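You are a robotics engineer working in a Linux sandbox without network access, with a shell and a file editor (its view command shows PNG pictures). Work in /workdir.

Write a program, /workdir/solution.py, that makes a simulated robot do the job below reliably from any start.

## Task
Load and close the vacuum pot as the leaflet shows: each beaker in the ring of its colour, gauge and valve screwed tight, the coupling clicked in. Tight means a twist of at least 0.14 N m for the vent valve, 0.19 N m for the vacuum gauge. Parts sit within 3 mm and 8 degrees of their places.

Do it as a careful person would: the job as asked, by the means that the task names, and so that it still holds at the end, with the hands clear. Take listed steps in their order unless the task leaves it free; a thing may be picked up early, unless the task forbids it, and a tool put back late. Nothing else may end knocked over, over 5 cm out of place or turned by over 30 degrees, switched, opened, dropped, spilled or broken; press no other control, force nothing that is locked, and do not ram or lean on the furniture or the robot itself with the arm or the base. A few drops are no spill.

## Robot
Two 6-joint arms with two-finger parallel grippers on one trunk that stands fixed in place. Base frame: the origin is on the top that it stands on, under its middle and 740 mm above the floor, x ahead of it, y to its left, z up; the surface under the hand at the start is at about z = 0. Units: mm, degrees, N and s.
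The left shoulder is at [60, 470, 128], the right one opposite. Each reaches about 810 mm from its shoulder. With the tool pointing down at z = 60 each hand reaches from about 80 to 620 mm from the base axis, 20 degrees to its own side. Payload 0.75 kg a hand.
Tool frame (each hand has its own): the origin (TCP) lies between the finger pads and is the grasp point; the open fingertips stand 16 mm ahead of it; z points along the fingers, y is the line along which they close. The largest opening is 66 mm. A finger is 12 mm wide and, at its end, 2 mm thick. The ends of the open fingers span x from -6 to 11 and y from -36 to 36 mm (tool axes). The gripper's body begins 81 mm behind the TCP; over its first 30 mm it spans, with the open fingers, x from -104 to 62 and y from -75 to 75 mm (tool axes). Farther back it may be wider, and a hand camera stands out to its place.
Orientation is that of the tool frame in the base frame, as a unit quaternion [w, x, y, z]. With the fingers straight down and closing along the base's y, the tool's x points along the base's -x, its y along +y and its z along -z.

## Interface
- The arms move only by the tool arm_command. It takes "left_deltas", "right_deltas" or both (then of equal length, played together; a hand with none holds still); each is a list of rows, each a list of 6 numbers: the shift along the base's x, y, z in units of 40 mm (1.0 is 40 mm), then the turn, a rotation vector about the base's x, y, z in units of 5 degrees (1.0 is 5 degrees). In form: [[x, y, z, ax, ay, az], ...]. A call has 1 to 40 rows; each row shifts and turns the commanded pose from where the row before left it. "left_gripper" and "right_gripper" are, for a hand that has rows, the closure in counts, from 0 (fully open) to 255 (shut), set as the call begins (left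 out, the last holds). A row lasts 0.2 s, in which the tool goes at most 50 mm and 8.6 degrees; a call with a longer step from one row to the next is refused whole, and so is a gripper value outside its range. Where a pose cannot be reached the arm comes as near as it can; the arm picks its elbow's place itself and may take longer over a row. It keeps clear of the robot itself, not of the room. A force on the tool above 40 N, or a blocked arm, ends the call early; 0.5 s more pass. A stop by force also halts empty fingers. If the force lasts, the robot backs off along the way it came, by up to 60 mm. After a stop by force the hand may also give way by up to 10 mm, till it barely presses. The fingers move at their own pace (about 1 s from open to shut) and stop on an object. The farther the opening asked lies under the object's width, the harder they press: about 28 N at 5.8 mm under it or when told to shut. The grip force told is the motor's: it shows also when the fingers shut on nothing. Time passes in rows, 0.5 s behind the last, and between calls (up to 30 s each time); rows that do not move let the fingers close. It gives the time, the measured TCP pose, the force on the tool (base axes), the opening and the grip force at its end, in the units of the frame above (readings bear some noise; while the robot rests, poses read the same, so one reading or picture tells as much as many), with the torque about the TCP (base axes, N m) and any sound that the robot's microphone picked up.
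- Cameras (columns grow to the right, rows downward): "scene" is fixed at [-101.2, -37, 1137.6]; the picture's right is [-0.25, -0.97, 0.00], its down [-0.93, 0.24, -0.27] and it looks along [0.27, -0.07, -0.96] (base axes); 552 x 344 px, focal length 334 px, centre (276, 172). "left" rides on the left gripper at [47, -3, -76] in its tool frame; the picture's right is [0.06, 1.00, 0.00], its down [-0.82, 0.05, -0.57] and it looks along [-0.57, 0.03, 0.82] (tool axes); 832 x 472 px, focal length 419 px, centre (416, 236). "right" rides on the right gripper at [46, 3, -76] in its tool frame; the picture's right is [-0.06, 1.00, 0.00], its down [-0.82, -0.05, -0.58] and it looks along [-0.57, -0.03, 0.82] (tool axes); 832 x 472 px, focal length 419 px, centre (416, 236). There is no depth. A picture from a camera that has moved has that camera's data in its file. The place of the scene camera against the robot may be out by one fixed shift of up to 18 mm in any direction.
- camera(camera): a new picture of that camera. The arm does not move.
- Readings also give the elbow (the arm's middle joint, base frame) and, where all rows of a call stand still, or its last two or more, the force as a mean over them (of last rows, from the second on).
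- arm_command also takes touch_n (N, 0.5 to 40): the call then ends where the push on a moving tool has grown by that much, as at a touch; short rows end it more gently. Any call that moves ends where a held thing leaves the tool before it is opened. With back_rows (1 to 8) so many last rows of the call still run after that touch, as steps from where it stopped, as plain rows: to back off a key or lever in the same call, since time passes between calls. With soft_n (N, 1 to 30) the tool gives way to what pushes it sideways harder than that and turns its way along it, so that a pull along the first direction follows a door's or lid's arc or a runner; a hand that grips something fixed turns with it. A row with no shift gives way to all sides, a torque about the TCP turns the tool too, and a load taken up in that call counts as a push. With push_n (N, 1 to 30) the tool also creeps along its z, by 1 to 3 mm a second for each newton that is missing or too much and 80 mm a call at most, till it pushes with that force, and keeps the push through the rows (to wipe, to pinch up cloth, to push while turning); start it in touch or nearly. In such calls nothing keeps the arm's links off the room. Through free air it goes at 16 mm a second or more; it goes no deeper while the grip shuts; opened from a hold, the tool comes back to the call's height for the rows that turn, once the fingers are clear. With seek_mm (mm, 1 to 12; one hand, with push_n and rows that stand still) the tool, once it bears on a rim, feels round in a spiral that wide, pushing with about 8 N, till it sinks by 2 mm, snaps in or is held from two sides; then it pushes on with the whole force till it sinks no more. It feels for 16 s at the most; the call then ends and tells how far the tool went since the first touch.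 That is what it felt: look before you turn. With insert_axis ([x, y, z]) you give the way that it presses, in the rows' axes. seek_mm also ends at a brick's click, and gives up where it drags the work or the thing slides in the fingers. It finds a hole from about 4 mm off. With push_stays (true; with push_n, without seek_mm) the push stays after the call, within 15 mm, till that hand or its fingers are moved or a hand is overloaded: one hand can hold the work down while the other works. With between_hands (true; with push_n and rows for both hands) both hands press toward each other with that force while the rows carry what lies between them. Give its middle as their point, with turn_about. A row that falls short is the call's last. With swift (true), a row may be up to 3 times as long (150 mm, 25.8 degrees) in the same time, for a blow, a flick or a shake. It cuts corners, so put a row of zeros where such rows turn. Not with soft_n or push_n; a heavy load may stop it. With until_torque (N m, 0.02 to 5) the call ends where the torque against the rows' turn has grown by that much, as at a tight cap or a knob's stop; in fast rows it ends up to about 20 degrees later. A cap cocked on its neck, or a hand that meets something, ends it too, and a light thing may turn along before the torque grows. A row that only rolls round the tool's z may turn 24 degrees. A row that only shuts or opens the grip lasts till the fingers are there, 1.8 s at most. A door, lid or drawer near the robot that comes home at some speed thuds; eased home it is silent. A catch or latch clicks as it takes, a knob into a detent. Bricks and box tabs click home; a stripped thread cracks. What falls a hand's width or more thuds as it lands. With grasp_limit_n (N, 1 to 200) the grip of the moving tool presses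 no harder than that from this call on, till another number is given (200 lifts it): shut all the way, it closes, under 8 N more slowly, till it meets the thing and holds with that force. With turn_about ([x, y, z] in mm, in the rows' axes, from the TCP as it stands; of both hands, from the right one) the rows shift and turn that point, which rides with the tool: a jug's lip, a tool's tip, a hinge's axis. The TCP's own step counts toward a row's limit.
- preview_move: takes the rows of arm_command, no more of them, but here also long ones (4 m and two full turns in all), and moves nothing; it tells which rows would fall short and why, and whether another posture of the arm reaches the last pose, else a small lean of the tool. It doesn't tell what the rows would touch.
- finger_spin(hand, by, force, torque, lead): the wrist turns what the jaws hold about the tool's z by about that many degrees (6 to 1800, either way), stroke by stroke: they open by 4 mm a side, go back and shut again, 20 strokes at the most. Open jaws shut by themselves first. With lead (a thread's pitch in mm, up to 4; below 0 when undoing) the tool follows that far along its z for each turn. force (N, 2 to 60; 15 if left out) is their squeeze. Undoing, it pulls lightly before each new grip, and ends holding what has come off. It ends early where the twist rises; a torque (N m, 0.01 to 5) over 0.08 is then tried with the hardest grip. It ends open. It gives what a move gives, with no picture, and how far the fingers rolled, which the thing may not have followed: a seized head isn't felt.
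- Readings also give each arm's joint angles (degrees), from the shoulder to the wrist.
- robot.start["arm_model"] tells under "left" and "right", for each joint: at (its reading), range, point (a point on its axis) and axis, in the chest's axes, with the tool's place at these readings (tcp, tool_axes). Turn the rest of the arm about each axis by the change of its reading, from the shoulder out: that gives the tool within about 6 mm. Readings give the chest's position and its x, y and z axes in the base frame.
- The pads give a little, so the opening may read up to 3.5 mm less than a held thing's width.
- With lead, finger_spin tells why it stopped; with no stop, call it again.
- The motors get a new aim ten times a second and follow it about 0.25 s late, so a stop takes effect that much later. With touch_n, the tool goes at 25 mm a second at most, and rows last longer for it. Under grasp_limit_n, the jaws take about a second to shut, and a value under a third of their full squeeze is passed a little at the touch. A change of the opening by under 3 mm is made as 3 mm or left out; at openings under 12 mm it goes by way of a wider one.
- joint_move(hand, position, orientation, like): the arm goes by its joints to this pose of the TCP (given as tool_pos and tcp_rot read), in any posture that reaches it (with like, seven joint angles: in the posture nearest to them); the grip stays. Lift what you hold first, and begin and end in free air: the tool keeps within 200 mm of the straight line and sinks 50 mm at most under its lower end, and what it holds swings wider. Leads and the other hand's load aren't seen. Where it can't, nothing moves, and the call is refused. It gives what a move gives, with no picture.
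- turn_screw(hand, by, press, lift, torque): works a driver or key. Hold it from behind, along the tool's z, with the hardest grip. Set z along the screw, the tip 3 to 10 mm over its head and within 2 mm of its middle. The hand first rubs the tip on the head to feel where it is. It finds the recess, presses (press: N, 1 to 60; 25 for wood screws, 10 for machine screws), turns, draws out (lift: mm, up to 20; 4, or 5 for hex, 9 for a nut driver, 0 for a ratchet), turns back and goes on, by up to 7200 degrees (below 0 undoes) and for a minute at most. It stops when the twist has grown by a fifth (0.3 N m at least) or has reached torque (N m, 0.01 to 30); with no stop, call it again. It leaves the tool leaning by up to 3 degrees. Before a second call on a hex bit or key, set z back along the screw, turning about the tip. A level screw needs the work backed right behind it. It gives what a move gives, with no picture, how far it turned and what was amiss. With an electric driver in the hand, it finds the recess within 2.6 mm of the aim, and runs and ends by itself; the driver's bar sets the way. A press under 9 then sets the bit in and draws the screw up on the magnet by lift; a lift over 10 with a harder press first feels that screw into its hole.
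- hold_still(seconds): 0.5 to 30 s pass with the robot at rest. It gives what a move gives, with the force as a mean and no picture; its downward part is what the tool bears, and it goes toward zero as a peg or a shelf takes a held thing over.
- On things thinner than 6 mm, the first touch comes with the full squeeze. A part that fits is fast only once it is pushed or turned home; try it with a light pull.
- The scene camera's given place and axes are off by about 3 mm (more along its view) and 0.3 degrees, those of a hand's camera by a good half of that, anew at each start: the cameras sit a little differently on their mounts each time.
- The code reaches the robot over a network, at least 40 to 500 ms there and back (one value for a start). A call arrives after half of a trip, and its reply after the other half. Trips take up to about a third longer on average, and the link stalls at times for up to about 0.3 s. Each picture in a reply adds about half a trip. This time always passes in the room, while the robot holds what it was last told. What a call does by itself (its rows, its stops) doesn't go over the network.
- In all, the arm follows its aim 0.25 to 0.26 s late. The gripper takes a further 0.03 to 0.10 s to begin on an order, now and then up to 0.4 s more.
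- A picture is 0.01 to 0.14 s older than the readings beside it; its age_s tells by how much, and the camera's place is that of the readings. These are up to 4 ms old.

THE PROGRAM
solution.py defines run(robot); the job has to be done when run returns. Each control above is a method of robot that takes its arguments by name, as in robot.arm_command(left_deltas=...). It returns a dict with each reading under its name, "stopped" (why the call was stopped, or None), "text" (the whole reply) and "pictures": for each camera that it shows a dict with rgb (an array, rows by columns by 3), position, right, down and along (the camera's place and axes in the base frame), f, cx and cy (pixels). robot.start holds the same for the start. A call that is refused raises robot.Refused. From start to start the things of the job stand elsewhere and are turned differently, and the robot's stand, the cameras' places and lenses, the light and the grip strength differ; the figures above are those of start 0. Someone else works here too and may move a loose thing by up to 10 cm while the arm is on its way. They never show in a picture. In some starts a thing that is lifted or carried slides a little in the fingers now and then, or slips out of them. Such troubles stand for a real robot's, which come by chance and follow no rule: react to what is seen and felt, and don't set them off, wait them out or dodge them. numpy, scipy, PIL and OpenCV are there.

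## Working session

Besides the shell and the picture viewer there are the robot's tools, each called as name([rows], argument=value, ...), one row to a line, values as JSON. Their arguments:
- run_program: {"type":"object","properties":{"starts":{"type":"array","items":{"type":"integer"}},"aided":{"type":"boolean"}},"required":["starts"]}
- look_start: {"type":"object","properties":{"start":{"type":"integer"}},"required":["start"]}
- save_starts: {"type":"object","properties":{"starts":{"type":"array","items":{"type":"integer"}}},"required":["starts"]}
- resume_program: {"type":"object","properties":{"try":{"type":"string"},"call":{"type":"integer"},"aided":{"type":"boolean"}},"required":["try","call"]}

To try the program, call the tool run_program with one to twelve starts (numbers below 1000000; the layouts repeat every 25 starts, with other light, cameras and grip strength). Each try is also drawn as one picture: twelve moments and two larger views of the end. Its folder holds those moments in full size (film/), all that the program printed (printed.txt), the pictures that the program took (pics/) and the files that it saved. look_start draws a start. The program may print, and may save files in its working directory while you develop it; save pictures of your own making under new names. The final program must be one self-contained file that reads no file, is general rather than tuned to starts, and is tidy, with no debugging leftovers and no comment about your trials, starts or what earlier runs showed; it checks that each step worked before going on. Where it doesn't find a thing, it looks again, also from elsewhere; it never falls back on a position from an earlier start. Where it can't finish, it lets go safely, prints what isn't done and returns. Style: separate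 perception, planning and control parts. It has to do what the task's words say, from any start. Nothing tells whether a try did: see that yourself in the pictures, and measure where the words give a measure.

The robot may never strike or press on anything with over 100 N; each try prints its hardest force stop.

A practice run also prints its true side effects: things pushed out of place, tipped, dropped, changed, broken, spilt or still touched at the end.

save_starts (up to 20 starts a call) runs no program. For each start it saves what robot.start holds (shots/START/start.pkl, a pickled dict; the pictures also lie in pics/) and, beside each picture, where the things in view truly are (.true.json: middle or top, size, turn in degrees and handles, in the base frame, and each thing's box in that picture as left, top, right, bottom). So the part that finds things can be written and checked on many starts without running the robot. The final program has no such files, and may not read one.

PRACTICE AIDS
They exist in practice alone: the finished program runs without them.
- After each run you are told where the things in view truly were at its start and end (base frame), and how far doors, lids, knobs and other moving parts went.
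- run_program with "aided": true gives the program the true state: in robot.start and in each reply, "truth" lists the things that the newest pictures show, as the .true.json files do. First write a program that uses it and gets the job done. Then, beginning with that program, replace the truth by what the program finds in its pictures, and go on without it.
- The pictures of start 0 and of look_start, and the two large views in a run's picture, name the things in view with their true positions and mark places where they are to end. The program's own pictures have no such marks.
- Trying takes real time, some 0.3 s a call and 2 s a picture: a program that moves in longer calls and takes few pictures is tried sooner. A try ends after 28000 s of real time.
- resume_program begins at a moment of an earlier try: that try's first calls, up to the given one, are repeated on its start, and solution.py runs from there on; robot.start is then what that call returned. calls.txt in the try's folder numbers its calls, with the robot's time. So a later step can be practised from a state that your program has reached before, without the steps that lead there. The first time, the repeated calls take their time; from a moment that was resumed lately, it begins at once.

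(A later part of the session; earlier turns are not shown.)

```bash
cd /workdir; cat src/20_perception.py; cat dev/wrap.py; cat dev/build.py; cat dev/tr.sh
```

```text
# --------------------------------------------------------------------------------------
# Perception: pictures
# --------------------------------------------------------------------------------------

# Log ratios red/green and blue/green, log brightness against the picture's bright parts; then their spreads.
COLOURS = {
    "red": ((1.05, 0.04, -0.7), (0.7, 0.2, 1.1)),
    "orange": ((0.72, -0.44, -0.5), (0.22, 0.22, 0.8)),
    "blue": ((-0.4, 0.4, -0.7), (0.3, 0.24, 1.0)),
    "teal": ((-0.22, 0.0, -0.5), (0.16, 0.14, 0.7)),
    "brass": ((0.27, -0.95, -0.7), (0.2, 0.45, 1.2)),
    "white": ((0.0, -0.02, 0.3), (0.14, 0.14, 0.35)),
    "black": ((0.03, -0.03, -1.2), (0.2, 0.2, 0.8)),
}

# A finger as its own camera sees it: x, y beyond half the opening, and z in the tool frame.
FINGER = np.array([[-26, 6, -57], [-1.5, 0, 16], [8.5, 0, 16], [20, 21, -35.5], [28, 23, -47], [28, 70, -47],
                   [-26, 110, -57]], float)


def camera_pose(shot):
    """The camera's pose as the readings give it."""
    left, _, right = np.linalg.svd(np.array([shot["right"], shot["down"], shot["along"]]).T)
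    return pose(shot["position"], left @ right)


def sample(image, pixels):
    """An image's values at a two-dimensional array of places."""
    return cv2.remap(image, pixels.astype(np.float32), None, cv2.INTER_LINEAR)


class Picture:
    """A hand camera's picture, with the maps that models are matched against."""

    def __init__(self, shot, calibration, opening):
        self.calibration = calibration
        self.reading = camera_pose(shot)
        self.focal = float(shot["f"])
        self.centre = np.array([shot["cx"], shot["cy"]], np.float32) - 0.5
        self.rgb = np.asarray(shot["rgb"], np.float32)
        smooth = cv2.GaussianBlur(np.sqrt(self.rgb + 8), (0, 0), 0.7)
        self.slope_x = cv2.Sobel(smooth, cv2.CV_32F, 1, 0, scale=1 / 8)
        self.slope_y = cv2.Sobel(smooth, cv2.CV_32F, 0, 1, scale=1 / 8)
        self.clear = self._clear_of_fingers(opening)
        strength = np.sqrt((self.slope_x ** 2 + self.slope_y ** 2).sum(axis=2))
        self.grain = max(0.02, float(np.median(strength[self.clear > 0])))
        self._maps = {}

    @property
    def camera(self):
        return self.calibration.camera(self.reading)

    def _clear_of_fingers(self, opening):
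        clear = np.ones(self.rgb.shape[:2], np.uint8)
        for sign in (1, -1):
            outline = apply(inverse(self.calibration.mount), (FINGER + [0, opening / 2, 0]) * [1, sign, 1])
            cv2.fillPoly(clear, [np.round(self.project(outline)).astype(np.int32)], 0)
        clear = cv2.erode(clear, cv2.getStructuringElement(cv2.MORPH_ELLIPSE, (17, 17)))
        return np.pad(clear[3:-3, 3:-3], 3).astype(np.float32)

    def project(self, points):
        """Pixels of points in the camera's frame."""
        return self.centre + self.focal * points[..., :2] / np.maximum(points[..., 2:], 1e-3)

    def normals(self, points, tangents):
        """Unit normals, in the picture, of edges in the camera's frame."""
        along = tangents[..., :2] * points[..., 2:] - points[..., :2] * tangents[..., 2:]
        along = along / (np.hypot(along[..., :1], along[..., 1:]) + 1e-9)
        return np.concatenate([along[..., 1:], -along[..., :1]], axis=-1)

    def shows(self, points):
        return sample(self.clear, self.project(points)[None])[0] > 0.99

    def map(self, kind, blur):
        """How much each pixel has of a colour or, for "edges", of an edge with its doubled angle."""
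        if (kind, blur) not in self._maps:
            if kind == "edges":
                xx, yy = (self.slope_x ** 2).sum(axis=2), (self.slope_y ** 2).sum(axis=2)
                field = np.dstack([xx - yy, 2 * (self.slope_x * self.slope_y).sum(axis=2)])
                field *= (self.clear / (xx + yy + (4 * self.grain) ** 2))[..., None]
            else:
                middle, spread = np.array(COLOURS[kind], np.float32)
                field = self.clear * np.exp(-0.5 * (((self.tones() - middle) / spread) ** 4).sum(axis=2))
            self._maps[kind, blur] = cv2.GaussianBlur(field, (0, 0), blur)
        return self._maps[kind, blur]

    def tones(self):
        if "tones" not in self._maps:
            red, green, blue = cv2.split(np.log(cv2.GaussianBlur(self.rgb, (0, 0), 0.8) + 6))
            bright = (red + green + blue) / 3
            self._maps["tones"] = np.dstack([red - green, blue - green,
                                             bright - np.percentile(bright[self.clear > 0], 75)])
        return self._maps["tones"]

    def edges_near(self, pixels, normals, window):
        """For each model point, the offset along its normal of the likeliest edge, and a weight."""
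        steps = np.arange(-window - 0.5, window + 0.75, 0.5)
        places = pixels[:, None] + steps[:, None] * normals[:, None]
        slope_x, slope_y = sample(self.slope_x, places), sample(self.slope_y, places)
        normal_x, normal_y = normals[:, 0, None, None], normals[:, 1, None, None]
        across = np.linalg.norm(slope_x * normal_x + slope_y * normal_y, axis=2)
        along = np.linalg.norm(slope_x * normal_y - slope_y * normal_x, axis=2)
        before, middle, after = across[:, :-2], across[:, 1:-1], across[:, 2:]
        peaks = (middle >= before) & (middle > after) & (middle > 1.7 * along[:, 1:-1]) & (middle > 2 * self.grain)
        peaks = peaks * middle / (middle + 4 * self.grain) * (sample(self.clear, places[:, 1:-1]) > 0.99)
        best = np.arange(len(pixels)), np.argmax(peaks * np.exp(-1.5 * (steps[1:-1] / window) ** 2), axis=1)
        bend = np.minimum(before[best] - 2 * middle[best] + after[best], -1e-6)
        return steps[1:-1][best[1]] + np.clip(0.25 * (before[best] - after[best]) / bend, -0.5, 0.5), peaks[best]


# --------------------------------------------------------------------------------------
# Perception: what the things look like
# --------------------------------------------------------------------------------------

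def circle(radius, z, x=0.0, y=0.0):
    """Points and tangents of a level circle."""
    angles = np.linspace(0, 2 * np.pi, int(np.clip(3 * radius, 24, 150)), endpoint=False)
    outward = np.c_[np.cos(angles), np.sin(angles), 0 * angles]
    return [x, y, z] + radius * outward, np.cross([0, 0, 1], outward)


def line(start, end):
    start, span = np.array(start, float), np.subtract(end, start)
    count = int(np.clip(np.linalg.norm(span) / 2, 6, 40))
    return start + np.linspace(0.1, 0.9, count)[:, None] * span, np.tile(span / np.linalg.norm(span), (count, 1))


def lines(*corners):
    return [line(start, end) for start, end in zip(corners, corners[1:])]


class Shape:
    """A thing's edges, colours and bulk in its own frame, whose origin is the middle of its foot.

    patches: (colour, points); walls: cones (foot radius, foot z, top radius, top z) round the z axis, which
    show as outlines; solids: tubes (x, y, inner radius, outer radius, foot z, top z), which hide what is behind.
    """

    def __init__(self, edges, patches=(), walls=(), solids=(), keyed=False):
        self.edges, self.patches, self.walls, self.solids, self.keyed = edges, patches, walls, solids, keyed
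        points = np.vstack([points for points, _ in edges])
        self.radius = float(np.hypot(points[:, 0], points[:, 1]).max())
        self.height = float(points[:, 2].max())
        self.size = len(points)
        self.sketch = [np.vstack([part[np.linspace(0, len(part), int(1.8 * len(part) ** 0.5), False, dtype=int)]
                                  for part in parts]) for parts in zip(*edges)]

    def outline(self, eye):
        """Points, tangents and edge numbers of all that may show as an edge from `eye`."""
        edges = list(self.edges)
        for foot_radius, foot_z, top_radius, top_z in self.walls:
            level = foot_radius + (top_radius - foot_radius) * (eye[2] - foot_z) / (top_z - foot_z)
            spread = np.degrees(np.arccos(np.clip(level / max(np.hypot(eye[0], eye[1]), 1e-6), -1, 1)))
            for sign in (1, -1):
                outward = direction(bearing(eye) + sign * spread)
                edges.append(line(foot_radius * outward + [0, 0, foot_z], top_radius * outward + [0, 0, top_z]))
        numbers = np.concatenate([np.full(len(points), number) for number, (points, _) in enumerate(edges)])
        return np.vstack([points for points, _ in edges]), np.vstack([tangents for _, tangents in edges]), numbers

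    def hides(self, points, eye):
        """Which of the points lie behind this shape's bulk."""
        hidden = np.zeros(len(points), bool)
        rays = eye - points
        rise = np.where(np.abs(rays[:, 2]) < 1e-6, 1e-6, rays[:, 2])
        for x, y, inner, outer, foot, top in self.solids:
            enter, leave = np.clip(np.sort([(foot + 0.3 - points[:, 2]) / rise, (top - 0.3 - points[:, 2]) / rise], 0), 0, 1)
            start, run = points[:, :2] - [x, y], rays[:, :2]
            nearest = np.clip(-(start * run).sum(axis=1) / ((run ** 2).sum(axis=1) + 1e-9), enter, leave)
            first, closest, last = (np.linalg.norm(start + part[:, None] * run, axis=1) for part in (enter, nearest, leave))
            hidden |= (leave > enter) & (closest < outer - 0.2) & (np.maximum(first, last) > inner + 0.2)
        return hidden


BOARD_TOP = 8.0
SEATS = [("red", (30.4, 30.4)), ("white", (-30.4, 30.4)), ("grey", (30.4, -30.4)), ("red", (-30.4, -30.4))]
PORT_SPACING = 60.0

POT = Shape(
    [circle(78.7, 74), circle(80.3, 73.5), circle(92.5, 69), circle(78.0, 8.6),
     *lines((78, -3.9, 45.6), (69.1, -3.9, 45.6), (69.1, 3.9, 45.6), (78, 3.9, 45.6)),
     *(line((x, y, 10), (x, y, 45)) for x in (69.1, 78) for y in (-3.9, 3.9))],
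    solids=[(0, 0, 78.7, 80.3, 0, 74), (0, 0, 80, 92.5, 66, 69), (73.3, 0, 0, 4, 8, 45.6)], keyed=True)
CARRIER = Shape(
    [circle(75.2, 4), circle(7, 58), *(circle(radius, 16, *seat) for _, seat in SEATS for radius in (17.7, 21.5)),
     *lines((75, -5.4, 4), (67.1, -5.4, 4), (67.1, 5.4, 4), (75, 5.4, 4))],
    patches=[("teal", circle(70, 4)[0][::5]),
             *((colour, circle(19.6, 16, *seat)[0][::4]) for colour, seat in SEATS if colour != "grey")],
    walls=[(7.5, 4, 7.5, 57)],
    solids=[(0, 0, 0, 75.2, 0, 4), (0, 0, 0, 7, 4, 58), *((*seat, 17.7, 21.5, 4, 16) for _, seat in SEATS)], keyed=True)
BEAKER_EDGES = [circle(19.6, 52), circle(17.6, 52), circle(17.5, 40.4)]
RESIN = np.vstack([circle(radius, 40.4)[0] for radius in (5, 10, 14)])
BEAKER_SOLIDS = [(0, 0, 0, 17, 0, 40.4)]
PLAIN_BEAKER = Shape(BEAKER_EDGES, solids=BEAKER_SOLIDS)
RED_BEAKER = Shape(BEAKER_EDGES, [("red", circle(12, 40.4)[0])], solids=BEAKER_SOLIDS)
RING = Shape([circle(radius, z) for radius in (92, 82) for z in (11.7, 1.3)], [("orange", circle(87, 12)[0][::2])],
             solids=[(0, 0, 82, 92, 0, 12)])
LID = Shape(
    [circle(92.9, 23.9), circle(92.9, 13.6),
     *lines(*((10.9 * x, 73.6 * y, 44) for x, y in ((1, -1), (1, 1), (-1, 1), (-1, -1), (1, -1)))),
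     *(circle(radius, 44, 0, y) for y in (PORT_SPACING, -PORT_SPACING) for radius in (9.65, 5.3)),
     circle(9.65, 44), circle(7.3, 44)],
    patches=[("red", circle(7.6, 44, 0, PORT_SPACING)[0][::2]), ("blue", circle(7.6, 44, 0, -PORT_SPACING)[0][::2])],
    solids=[(0, y, 0, 11, 24, 44) for y in range(-63, 64, 9)], keyed=True)
GAUGE = Shape([circle(20.05, 42.3), circle(23.05, 41), circle(23, 22)],
              [("white", circle(12, 42.3)[0]), ("black", circle(21.7, 41.4)[0][::2])],
              walls=[(23, 22, 23, 41)], solids=[(0, 0, 0, 22.8, 22, 41)])
VALVE = Shape([circle(12.3, 42), circle(12.3, 24.7), circle(3.65, 42)],
              [("red", circle(8.5, 42)[0]), ("brass", circle(1.5, 42.5)[0][::4])],
              walls=[(12.8, 26, 12.8, 40)], solids=[(0, 0, 0, 12.3, 24.5, 42)])
COUPLING = Shape([circle(3.9, 52), circle(4.75, 35.4), circle(8.8, 33.5), circle(8.7, 14.5)],
                 [("blue", circle(7, 33.7)[0]), ("brass", circle(2, 52)[0][::3])],
                 walls=[(4.55, 35, 4.55, 49), (8.75, 14.5, 8.75, 33.5)],
                 solids=[(0, 0, 0, 4.4, 35, 52), (0, 0, 0, 8.7, 14.5, 33.7)])


# ---- development wrapper ----
import pickle,time,base64,traceback,zlib
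np.set_printoptions(suppress=True,linewidth=220,precision=1)
TN={'pot':'vacuum pot','carrier':'beaker carrier','lid':'acrylic lid','sealing ring':'sealing ring','red beaker':'red resin beaker','white beaker':'white resin beaker','grey beaker':'grey resin beaker','vacuum gauge':'vacuum gauge','vent valve':'vent valve','hose coupling':'hose coupling'}
class Rec:
    def __init__(s,robot):
        s.r=robot; s.start=robot.start; s.Refused=robot.Refused; s.clock=0; s.n=s.n0=0; s.truth=[]; s.f=open('trace.txt','w'); s.g=open('log.pk','wb'); s.t0=time.time()
    def say(s,*a): print('%d %.0f'%(s.n,s.clock),*a,file=s.f,flush=True)
    def __getattr__(s,n):
        def f(**k):
            if s.n-s.n0>LIMIT: raise SystemError('call limit')
            rep=getattr(s.r,n)(**k); s.n+=1; s.clock=rep.get('clock',s.clock)
            if n=='camera': s.truth=rep.get('truth') or []; s.shot=rep['pictures'][k['camera']]
            x=[l for l in rep.get('text','').split('\n') if not l.startswith(('left','right','chest','clock')) and l]
            if n!='camera' and n!='preview_move' and (x or rep.get('stopped')): s.say('   reply',n,x,rep.get('stopped'))
            return rep
        return f
def state_of(job):
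    return dict(cal={s:(a.calibration.mount,a.calibration.errors.copy(),a.bias.copy(),a.load,a.joints.copy(),a.opening,a.aim.copy(),a.calibration.mount_readings) for s,a in job.arms.items()},cov=job.scene.covariance.astype(np.float32),
      things=[(t.place,t.holder.side if t.holder else job.scene.things.index(t.base) if t.base else None,t.known) for t in job.scene.things],parts=[(p.placed,p.fastened,p.turned,(p.arm and p.arm.side,p.picked_at)) for p in job.parts])
def restore(job,st):
    for s,a in job.arms.items(): a.calibration.mount,a.calibration.errors,a.bias,a.load=st['cal'][s][:4]; a.calibration.mount_readings=(st['cal'][s]+(1,))[7]
    job.scene.covariance=st['cov'].astype(float)
    for t,(p,h,k) in zip(job.scene.things,st['things']): t.place,t.holder,t.base,t.known=p,job.arms.get(h),job.scene.things[h] if isinstance(h,int) else None,k
    for p,(a,b,c,h) in zip(job.parts,st['parts']):
        p.placed,p.fastened,p.turned=a,b,c
        if isinstance(h,tuple): p.arm,p.picked_at=job.arms.get(h[0]),h[1]
        elif h is not None: p.arm,p.picked_at=job.arms['left' if h[1,3]>0 else 'right'],tool_pose(h[:3,3]+[0,0,p.grip_height],90)
def instrument(R):
    def true(t):
        c=[x for x in R.truth if x['name']==TN[t.name]]
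        if not c: return ''
        c=min(c,key=lambda x:np.hypot(*(np.array(x['centre'][:2])-t.position[:2])))
        m=apply(t.pose,[0,0,(c['foot_top_z'][1]-c['foot_top_z'][0])/2])
        return 'TRUE-est %s y%.0f t%d z%d'%(np.array(c['centre'])-m,wrap(c['yaw']+90-yaw_of(t.pose)) if t.shape.keyed else 0,c['tilt'],c['foot_top_z'][0])
    def hook(cls,name,after=None,before=None):
        old=getattr(cls,name)
        def new(self,*a,**k):
            if before: before(self,*a,**k)
            r=old(self,*a,**k)
            if after: after(self,r,*a,**k)
            return r
        setattr(cls,name,new)
    def observe(S,t,p):
        si=S.sight(t,p); su=S.fuse(t,si) if si else -1
        R.say('  obs',t.name,'H' if t.holder else '',p.calibration.side[0],'#%d'%p.n,'sup %.2f n%d s%.0f'%(si.support,si.count,su) if si else 'NONE',t.position,'tilt %.1f'%tilt_of(t.pose),true(t))
        return si is not None and su<S.GATE
    Scene.observe=observe
    def snapped(arm,p):
        job=R.job; p.n=R.n; sh=dict(R.shot); sh['rgb']=cv2.imencode('.png',np.asarray(sh['rgb'],np.uint8),[cv2.IMWRITE_PNG_COMPRESSION,1])[1]
        pickle.dump((R.n,arm.side,sh,R.truth,state_of(job)),R.g); R.g.flush()
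    hook(Arm,'snap',snapped)
    def st(A): return '%s %s h%.0f f%s tw%.2f w%.1f'%(A.side[0],A.tool[:3,3],heading_of(A.tool),A.force.round(),A.twist,A.opening)
    hook(Arm,'move',lambda A,r,g,*a,**k:R.say(' move',st(A),'e',-pose_error(A.tool,g)[:3]))
    hook(Arm,'settle',lambda A,r,g,s,point=(0,0,0),*a,**k:R.say(' settle',st(A),'e',-pose_error(A.tool,g,point)))
    for n in ('sink','roll','push_down','grip','back_off'): hook(Arm,n,lambda A,r,*a,n=n,**k:R.say(' '+n,np.round(a,1),st(A)))
    for n in ('pick','set_down','insert','screw_in','click_in','inspect','recover','line_up'):
        hook(Job,n,before=lambda J,p,*a,n=n,**k:R.say(n.upper(),p.thing.name,'real %.0f'%(time.time()-R.t0),a[1:] if n=='line_up' else ''))
    hook(Job,'find_again',before=lambda J,t:R.say('FIND',t.name),after=lambda J,r,t:R.say('FOUND',t.name,t.position,true(t)))
    def save(J,p,tag='fit'): pickle.dump(state_of(J),open('state_%d.pkl'%R.n,'wb')); R.say('CHECKPOINT',R.n,tag,p.thing.name)
    hook(Job,'fit',before=save)
    for n in ('insert','set_down','screw_in','click_in'): hook(Job,n,before=lambda J,p,*a,n=n:save(J,p,n))
    hook(Job,'inspect',lambda J,r,p,a:R.say('PLACED',p.thing.name,'%.1f %.1f'%p.misplacement()))
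    hook(Job,'survey',lambda J,r:[R.say('  found',t.name,t.position,'%.1f'%yaw_of(t.pose)) for t in J.scene.things])
    jf=open('joints.txt','w'); play=Arm._play
    def played(A,aims,*a,**k):
        import sys as _s
        q=A.joints.copy(); t=A.tool[:3,3]; mid=A._lag(q)[0]; play(A,aims,*a,**k); f=_s._getframe(1); nm=f.f_code.co_name
        if nm=='_follow': nm=f.f_back.f_code.co_name
        F=lambda v:' '.join('%5.2f'%x for x in v)
        print(R.n,A.side[0],nm[:6].ljust(6),'| ask',F(A.aim-q-mid),'| dq',F(A.joints-q),'| dx',F(A.tool[:3,3]-t),'| q',F(A.joints),'| b',F(A.bias[1:3]),'| t %.2f'%R.clock,file=jf,flush=True)
    Arm._play=played
    old=Setback.__init__
    def init(e,m): old(e,m); R.say('SETBACK',m)
    Setback.__init__=init
real_run=run
def run(robot):
    global Job
    R=Rec(robot); instrument(R)
    try:
        if RESUME:
            st=pickle.loads(zlib.decompress(base64.b64decode(RESUME))); R.n=R.n0=st['n']
            robot.start['pictures']={s:dict(position=[0,0,0],right=[1,0,0],down=[0,1,0],along=[0,0,1]) for s in SIDES}
            job=Job(R); restore(job,st); job.survey=lambda:None
            fit=job.fit; job.fit=lambda p:None if p.placed or (STOP and job.parts.index(p)>=STOP) else fit(p)
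        else: job=Job(R)
        R.job=job; Job=lambda r:job; real_run(R)
    except Exception:
        R.say(traceback.format_exc()); print(traceback.format_exc()[-300:])
    R.say('END real %.0f cpu %.0f'%(time.time()-R.t0,time.process_time()))
import sys,glob,pickle,zlib,base64
src=''.join(open(f).read() for f in sorted(glob.glob('/workdir/src/*.py')))
if sys.argv[1]=='dev':
    res=None; stop=0
    if len(sys.argv)>2:
        st=pickle.load(open(glob.glob('/workdir/runs/%s*/state_%s.pkl'%(sys.argv[2],sys.argv[3]))[0],'rb')); st['n']=int(sys.argv[3]); res=base64.b64encode(zlib.compress(pickle.dumps(st))).decode()
        stop=int(sys.argv[4]) if len(sys.argv)>4 else 0
    src+=open('/workdir/dev/wrap.py').read()+'RESUME=%r\nSTOP=%d\nLIMIT=%s\n'%(res,stop,__import__('os').environ.get('LIMIT',1800))
compile(src,'s','exec'); open('/workdir/solution.py','w').write(src)
#!/bin/bash
# tr.sh RUNGLOB : compact trace
cat /workdir/runs/$1*/trace.txt | sed 's/  */ /g; s/\[ /[/g; s/ \]/]/g; s/\. / /g; s/\.\]/]/g; s/-0\.\([0-9]\)/-.\1/g; s/ 0\.\([0-9]\)/ .\1/g; s/TRUE-est/T/; s/ beaker//'
```

```bash
cd /workdir; ls runs; cat dev/off.py; cat dev/ed.py; cat dev/lag.py
```

```text
002_start1
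004_start0
005_start12
006_start12
007_start12
008_start12
009_start12
010_start12
011_start12
012_start12
013_start12
014_start12
015_start12
016_start12
017_start12
018_start12
019_start12
020_start12
021_start12
022_start12
023_start12
024_start12
025_start12
026_start12
027_start12
028_start12
029_start12
030_start0
031_start101
031_start102
031_start103
031_start104
031_start105
031_start106
031_start107
031_start108
031_start109
031_start110
031_start111
031_start112
032_start101
033_start101
033_start102
034_start113
035_start113
036_start113
037_start113
038_start113
import pickle,glob,sys,time,os
src=''.join(open(f).read() for f in sorted(glob.glob('/workdir/src/*.py')))
open('/tmp/sol.py','w').write(src); sys.path.insert(0,'/tmp')
exec(compile(src,'/tmp/sol.py','exec'))
np.set_printoptions(suppress=True,linewidth=220,precision=2)
def mkcal(s,m):
    c=Calibration(s); c.mount=m; return c
def load_survey(d):
    log=pickle.load(open(d+'/log.pkl','rb')); st=log[0][2]
    cal={s:mkcal(s,inverse(forward(s,read_joints(st,s))[0])@camera_pose(st['pictures'][s])) for s in SIDES}
    pics=[];last=st
    for n,k,r in log:
        if 'left_tool_pos' in r: last=r
        if n=='camera' and k['camera']!='scene':
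            s=k['camera']; p=Picture(r['pictures'][s],cal[s],last[s+'_gripper_width']); p.truth=r.get('truth'); p.last=last; pics.append(p)
    return cal,pics,log
def overlay(p,items,sc=1):
    im=cv2.resize(p.rgb.astype(np.uint8),None,fx=sc,fy=sc,interpolation=cv2.INTER_CUBIC)
    for u,col in items:
        for a,b in (u+.5)*sc-.5:
            if abs(a)<9000 and abs(b)<9000: cv2.circle(im,(int(a*16),int(b*16)),10,col,-1,cv2.LINE_AA,4)
    return im
def mosaic(ims,cols,sc=1,f='/workdir/pics/v.png',rot=True):
    ims=[cv2.resize(np.ascontiguousarray(i[::-1,::-1]) if rot else i,None,fx=sc,fy=sc,interpolation=cv2.INTER_AREA) for i in ims]
    while len(ims)%cols: ims.append(np.zeros_like(ims[0]))
    cv2.imwrite(f,np.vstack([np.hstack(ims[i:i+cols]) for i in range(0,len(ims),cols)])[:,:,::-1])
DIRS=['/workdir/runs/030_start0']+sorted(glob.glob('/workdir/runs/031_*'))
TN={'pot':'vacuum pot','carrier':'beaker carrier','lid':'acrylic lid','ring':'sealing ring','red1':'red resin beaker','red2':'red resin beaker','pl1':'white resin beaker|grey resin beaker','pl2':'white resin beaker|grey resin beaker','gauge':'vacuum gauge','valve':'vent valve','coupling':'hose coupling'}
def make_things(): return {n:Thing(n,s,z) for n,s,z in (('pot',POT,0),('carrier',CARRIER,8),('lid',LID,8),('ring',RING,8),('red1',RED_BEAKER,8),('red2',RED_BEAKER,8),('gauge',GAUGE,15),('valve',VALVE,15),('coupling',COUPLING,11),('pl1',PLAIN_BEAKER,8),('pl2',PLAIN_BEAKER,8))}
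def truth_of(log):
    T={}
    for n,k,r in log:
        if n=='camera':
            for nm in set(t['name'] for t in r['truth']):
                ts=[t for t in r['truth'] if t['name']==nm]
                if len(ts)>=len(T.get(nm,[])): T[nm]=ts
    return T
def compare(T,tr):
    A=[];B=[];Y=[];N=[]
    for n,t in T.items():
        if not t.known: continue
        c=min((x for nm in TN[n].split('|') for x in tr[nm]),key=lambda x:np.hypot(*(np.array(x['centre'][:2])-t.position[:2]))); A.append(t.position[:2]);B.append(c['centre'][:2]);N.append(n);Y.append(wrap(yaw_of(t.pose)-c['yaw']-90) if t.shape.keyed else np.nan)
    A=np.array(A)@[1,1j];B=np.array(B)@[1,1j]; w=np.ones(len(A))
    for i in range(5):
        a,b=np.average(A,weights=w),np.average(B,weights=w); r=np.sum(w*(B-b)*np.conj(A-a)); r/=abs(r); e=(A-a)*r+b-B; w=1/(1+abs(e)**2)
    return {n:(x,y+np.degrees(np.angle(r))) for n,x,y in zip(N,e,Y)}
def load_est(d):
    cal,pics,log=load_survey(d); T=make_things(); S=Scene(cal.values(),T.values()); e,pl,C=pickle.load(open(d+'/est.pkl','rb')); S.covariance=C
    for s in SIDES: cal[s].errors[:]=e[s]
    for n,t in T.items(): t.place=pl[n]; t.known=True
    return cal,pics,log,T,S
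def crop(S,t,p,size=300,margin=1.25,draw=True,seen=None):
    seen=t.seen_from(p) if seen is None else seen; pts,tg,num=t.shape.outline(inverse(seen)[:3,3]); h=S.hidden(t,seen,pts,p); u=p.project(apply(seen,pts[~h] if (~h).any() else pts))
    ua=p.project(apply(seen,np.vstack([pts,[0,0,0]]))); c=(ua.min(0)+ua.max(0))/2; r=max((ua.max(0)-ua.min(0)).max()/2*margin,20); k=size/2/r
    M=np.array([[k,0,size/2-k*c[0]],[0,k,size/2-k*c[1]]]); im=cv2.warpAffine(p.rgb,M,(size,size),flags=cv2.INTER_CUBIC); im=np.clip(im*230/max(np.percentile(im,99),60),0,255).astype(np.uint8)
    if draw:
        for a,b in u*k+M[:,2]: cv2.circle(im,(int(a*16),int(b*16)),12,(0,255,0),-1,cv2.LINE_AA,4)
    return im
def load12(run):
    st=pickle.load(open('/workdir/shots/12/start.pkl','rb')); log=pickle.load(open(glob.glob('/workdir/runs/%03d_*'%run)[0]+'/log.pkl','rb'))
    cal={s:mkcal(s,inverse(forward(s,read_joints(st,s))[0])@camera_pose(st['pictures'][s])) for s in SIDES}
    pics=[];last=log[0][2]
    for i,(n,k,r) in enumerate(log):
        if 'left_tool_pos' in r: last=r
        if n=='camera' and k['camera']!='scene' and 'left_tool_pos' in last:
            s=k['camera']; p=Picture(r['pictures'][s],cal[s],last[s+'_gripper_width']); p.truth=r.get('truth'); p.last=last; p.i=i; pics.append(p)
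    return cal,pics,log
CAL12={'right':[.25,.23,-.47,-1.02,-1.04,-.78,-5.08,1.74,-.79,-.06,-.21,1.08,1.61,-.75,.07,-.15,-.03],'left':[-.55,-.1,-.06,1.94,1.97,1.33,6.34,2.51,.84,.03,.13,1.02,.62,-.48,-.13,-.02,-.02]}
def scene12(run):
    cal,pics,log=load12(run); T=make_things(); S=Scene(cal.values(),T.values())
    for s in SIDES: cal[s].errors[:]=CAL12[s]; S.forget(cal[s],np.diag((Calibration.SPREAD*0.1)**2))
    return cal,pics,log,T,S
def resid(si,names=None):
    num,res,q,scale,u,n=si.detail; out=[]
    for k in np.unique(num):
        m=(num==k)&(q>0); out.append('%d:%d/%d %+.2f~%.2f'%(k,m.sum(),(num==k).sum(),np.median(res[m]/scale[m]) if m.any() else 0,np.std(res[m]/scale[m]) if m.any() else 0))
    return ' '.join(out)
NAMES=['pot','carrier','red beaker','white beaker','grey beaker','red beaker 2','ring','lid','gauge','valve','coupling']
class FakeArm:
    def __init__(s,c,j): s.calibration=c; s.joints=j; s.side=c.side
    @property
    def tool(s): return s.calibration.tool(s.joints)
def load_log(run):
    f=open(glob.glob('/workdir/runs/%s*/log.pk'%run)[0],'rb'); L={}
    while 1:
        try: r=pickle.load(f); L[r[0]]=r
        except EOFError: return L
def moment(rec):
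    n,side,sh,truth,st=rec; arms={}
    for s in SIDES:
        c=mkcal(s,st['cal'][s][0]); c.errors=st['cal'][s][1].copy(); arms[s]=FakeArm(c,st['cal'][s][4])
    T={n:Thing(n,sp,z) for n,sp,z in zip(NAMES,(POT,CARRIER,RED_BEAKER,PLAIN_BEAKER,PLAIN_BEAKER,RED_BEAKER,RING,LID,GAUGE,VALVE,COUPLING),(0,8,8,8,8,8,8,8,15,15,11))}
    S=Scene([a.calibration for a in arms.values()],T.values()); S.covariance=st['cov'].astype(float); S.truth=truth; S.arms=arms
    for t,(p,h,k) in zip(T.values(),st['things']): t.place,t.holder,t.base,t.known=p,arms.get(h),S.things[h] if isinstance(h,int) else None,k
    sh=dict(sh); sh['rgb']=cv2.imdecode(sh['rgb'],1)
    return S,T,Picture(sh,arms[side].calibration,st['cal'][side][5])
def draw(S,ts,p):
    it=[]
    for t in ts:
        se=t.seen_from(p); pts,_,_=t.shape.outline(inverse(se)[:3,3]); P=apply(se,pts); ok=~S.hidden(t,se,pts,p)&(P[:,2]>10); sh=p.shows(P)
        it+=[(p.project(P[ok&sh]),(0,255,0)),(p.project(P[ok&~sh]),(0,90,255))]
    return overlay(p,it)
def edit(f,*pairs):
    f='/workdir/'+f; s=open(f).read()
    for a,b in zip(pairs[::2],pairs[1::2]):
        if isinstance(a,tuple):
            i=s.index(a[0]); j=s.index(a[1],i+1) if a[1] else len(s); s=s[:i]+b+s[j:]
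        else:
            assert s.count(a)==1,(s.count(a),a); s=s.replace(a,b)
    open(f,'w').write(s)
exec(open('/workdir/dev/off.py').read())
import re
def rows(runs):
    out=[]
    for r in runs:
        for f in glob.glob('/workdir/runs/%s*/joints.txt'%r):
            for l in open(f):
                p=l.split('|'); n,s,nm=p[0].split(); v=[np.array(re.findall(r'-?\d+\.\d+',x),float) for x in p[1:]]
                out.append(dict(run=f.split('/')[-2],n=int(n),side='left' if s=='l' else 'right',nm=nm,ask=v[0],dq=v[1],dx=v[2],q=v[3],b=v[4],lag=v[6] if len(v)>6 else None,load=v[7][0] if len(v)>7 else 0))
    return out
def basis(side,q,j):
    t,P,A=forward(side,q); g=np.array([0,0,-9.81e-3])
    return np.array([np.cross(t[:3,k],g)@A[j] for k in range(3)]+[np.cross(t[:3,3]-P[j],g)@A[j]])
if __name__=='__main__':
    R=rows(sys.argv[1:])
    for j in (3,4,5):
        D=[r for r in R if r['nm'] in('move','nudge') and abs(r['dq'][j])>0.15]
        X=np.array([np.r_[basis(r['side'],r['q'],j)[:3],np.sign(r['dq'][j]),1] for r in D]); y=np.array([r['ask'][j]-r['dq'][j] for r in D]); w=np.ones(len(y))
        for i in range(6):
            c=np.linalg.lstsq(X*w[:,None],y*w,rcond=1e-4)[0]; e=y-X@c; w=1/np.sqrt(1+(e/0.15)**2)
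        print(j,len(y),c,'res',np.median(abs(e))*1.48,'raw',np.median(abs(y-np.sign(X[:,3])*0.2))*1.48,X.std(0)*1000)
```

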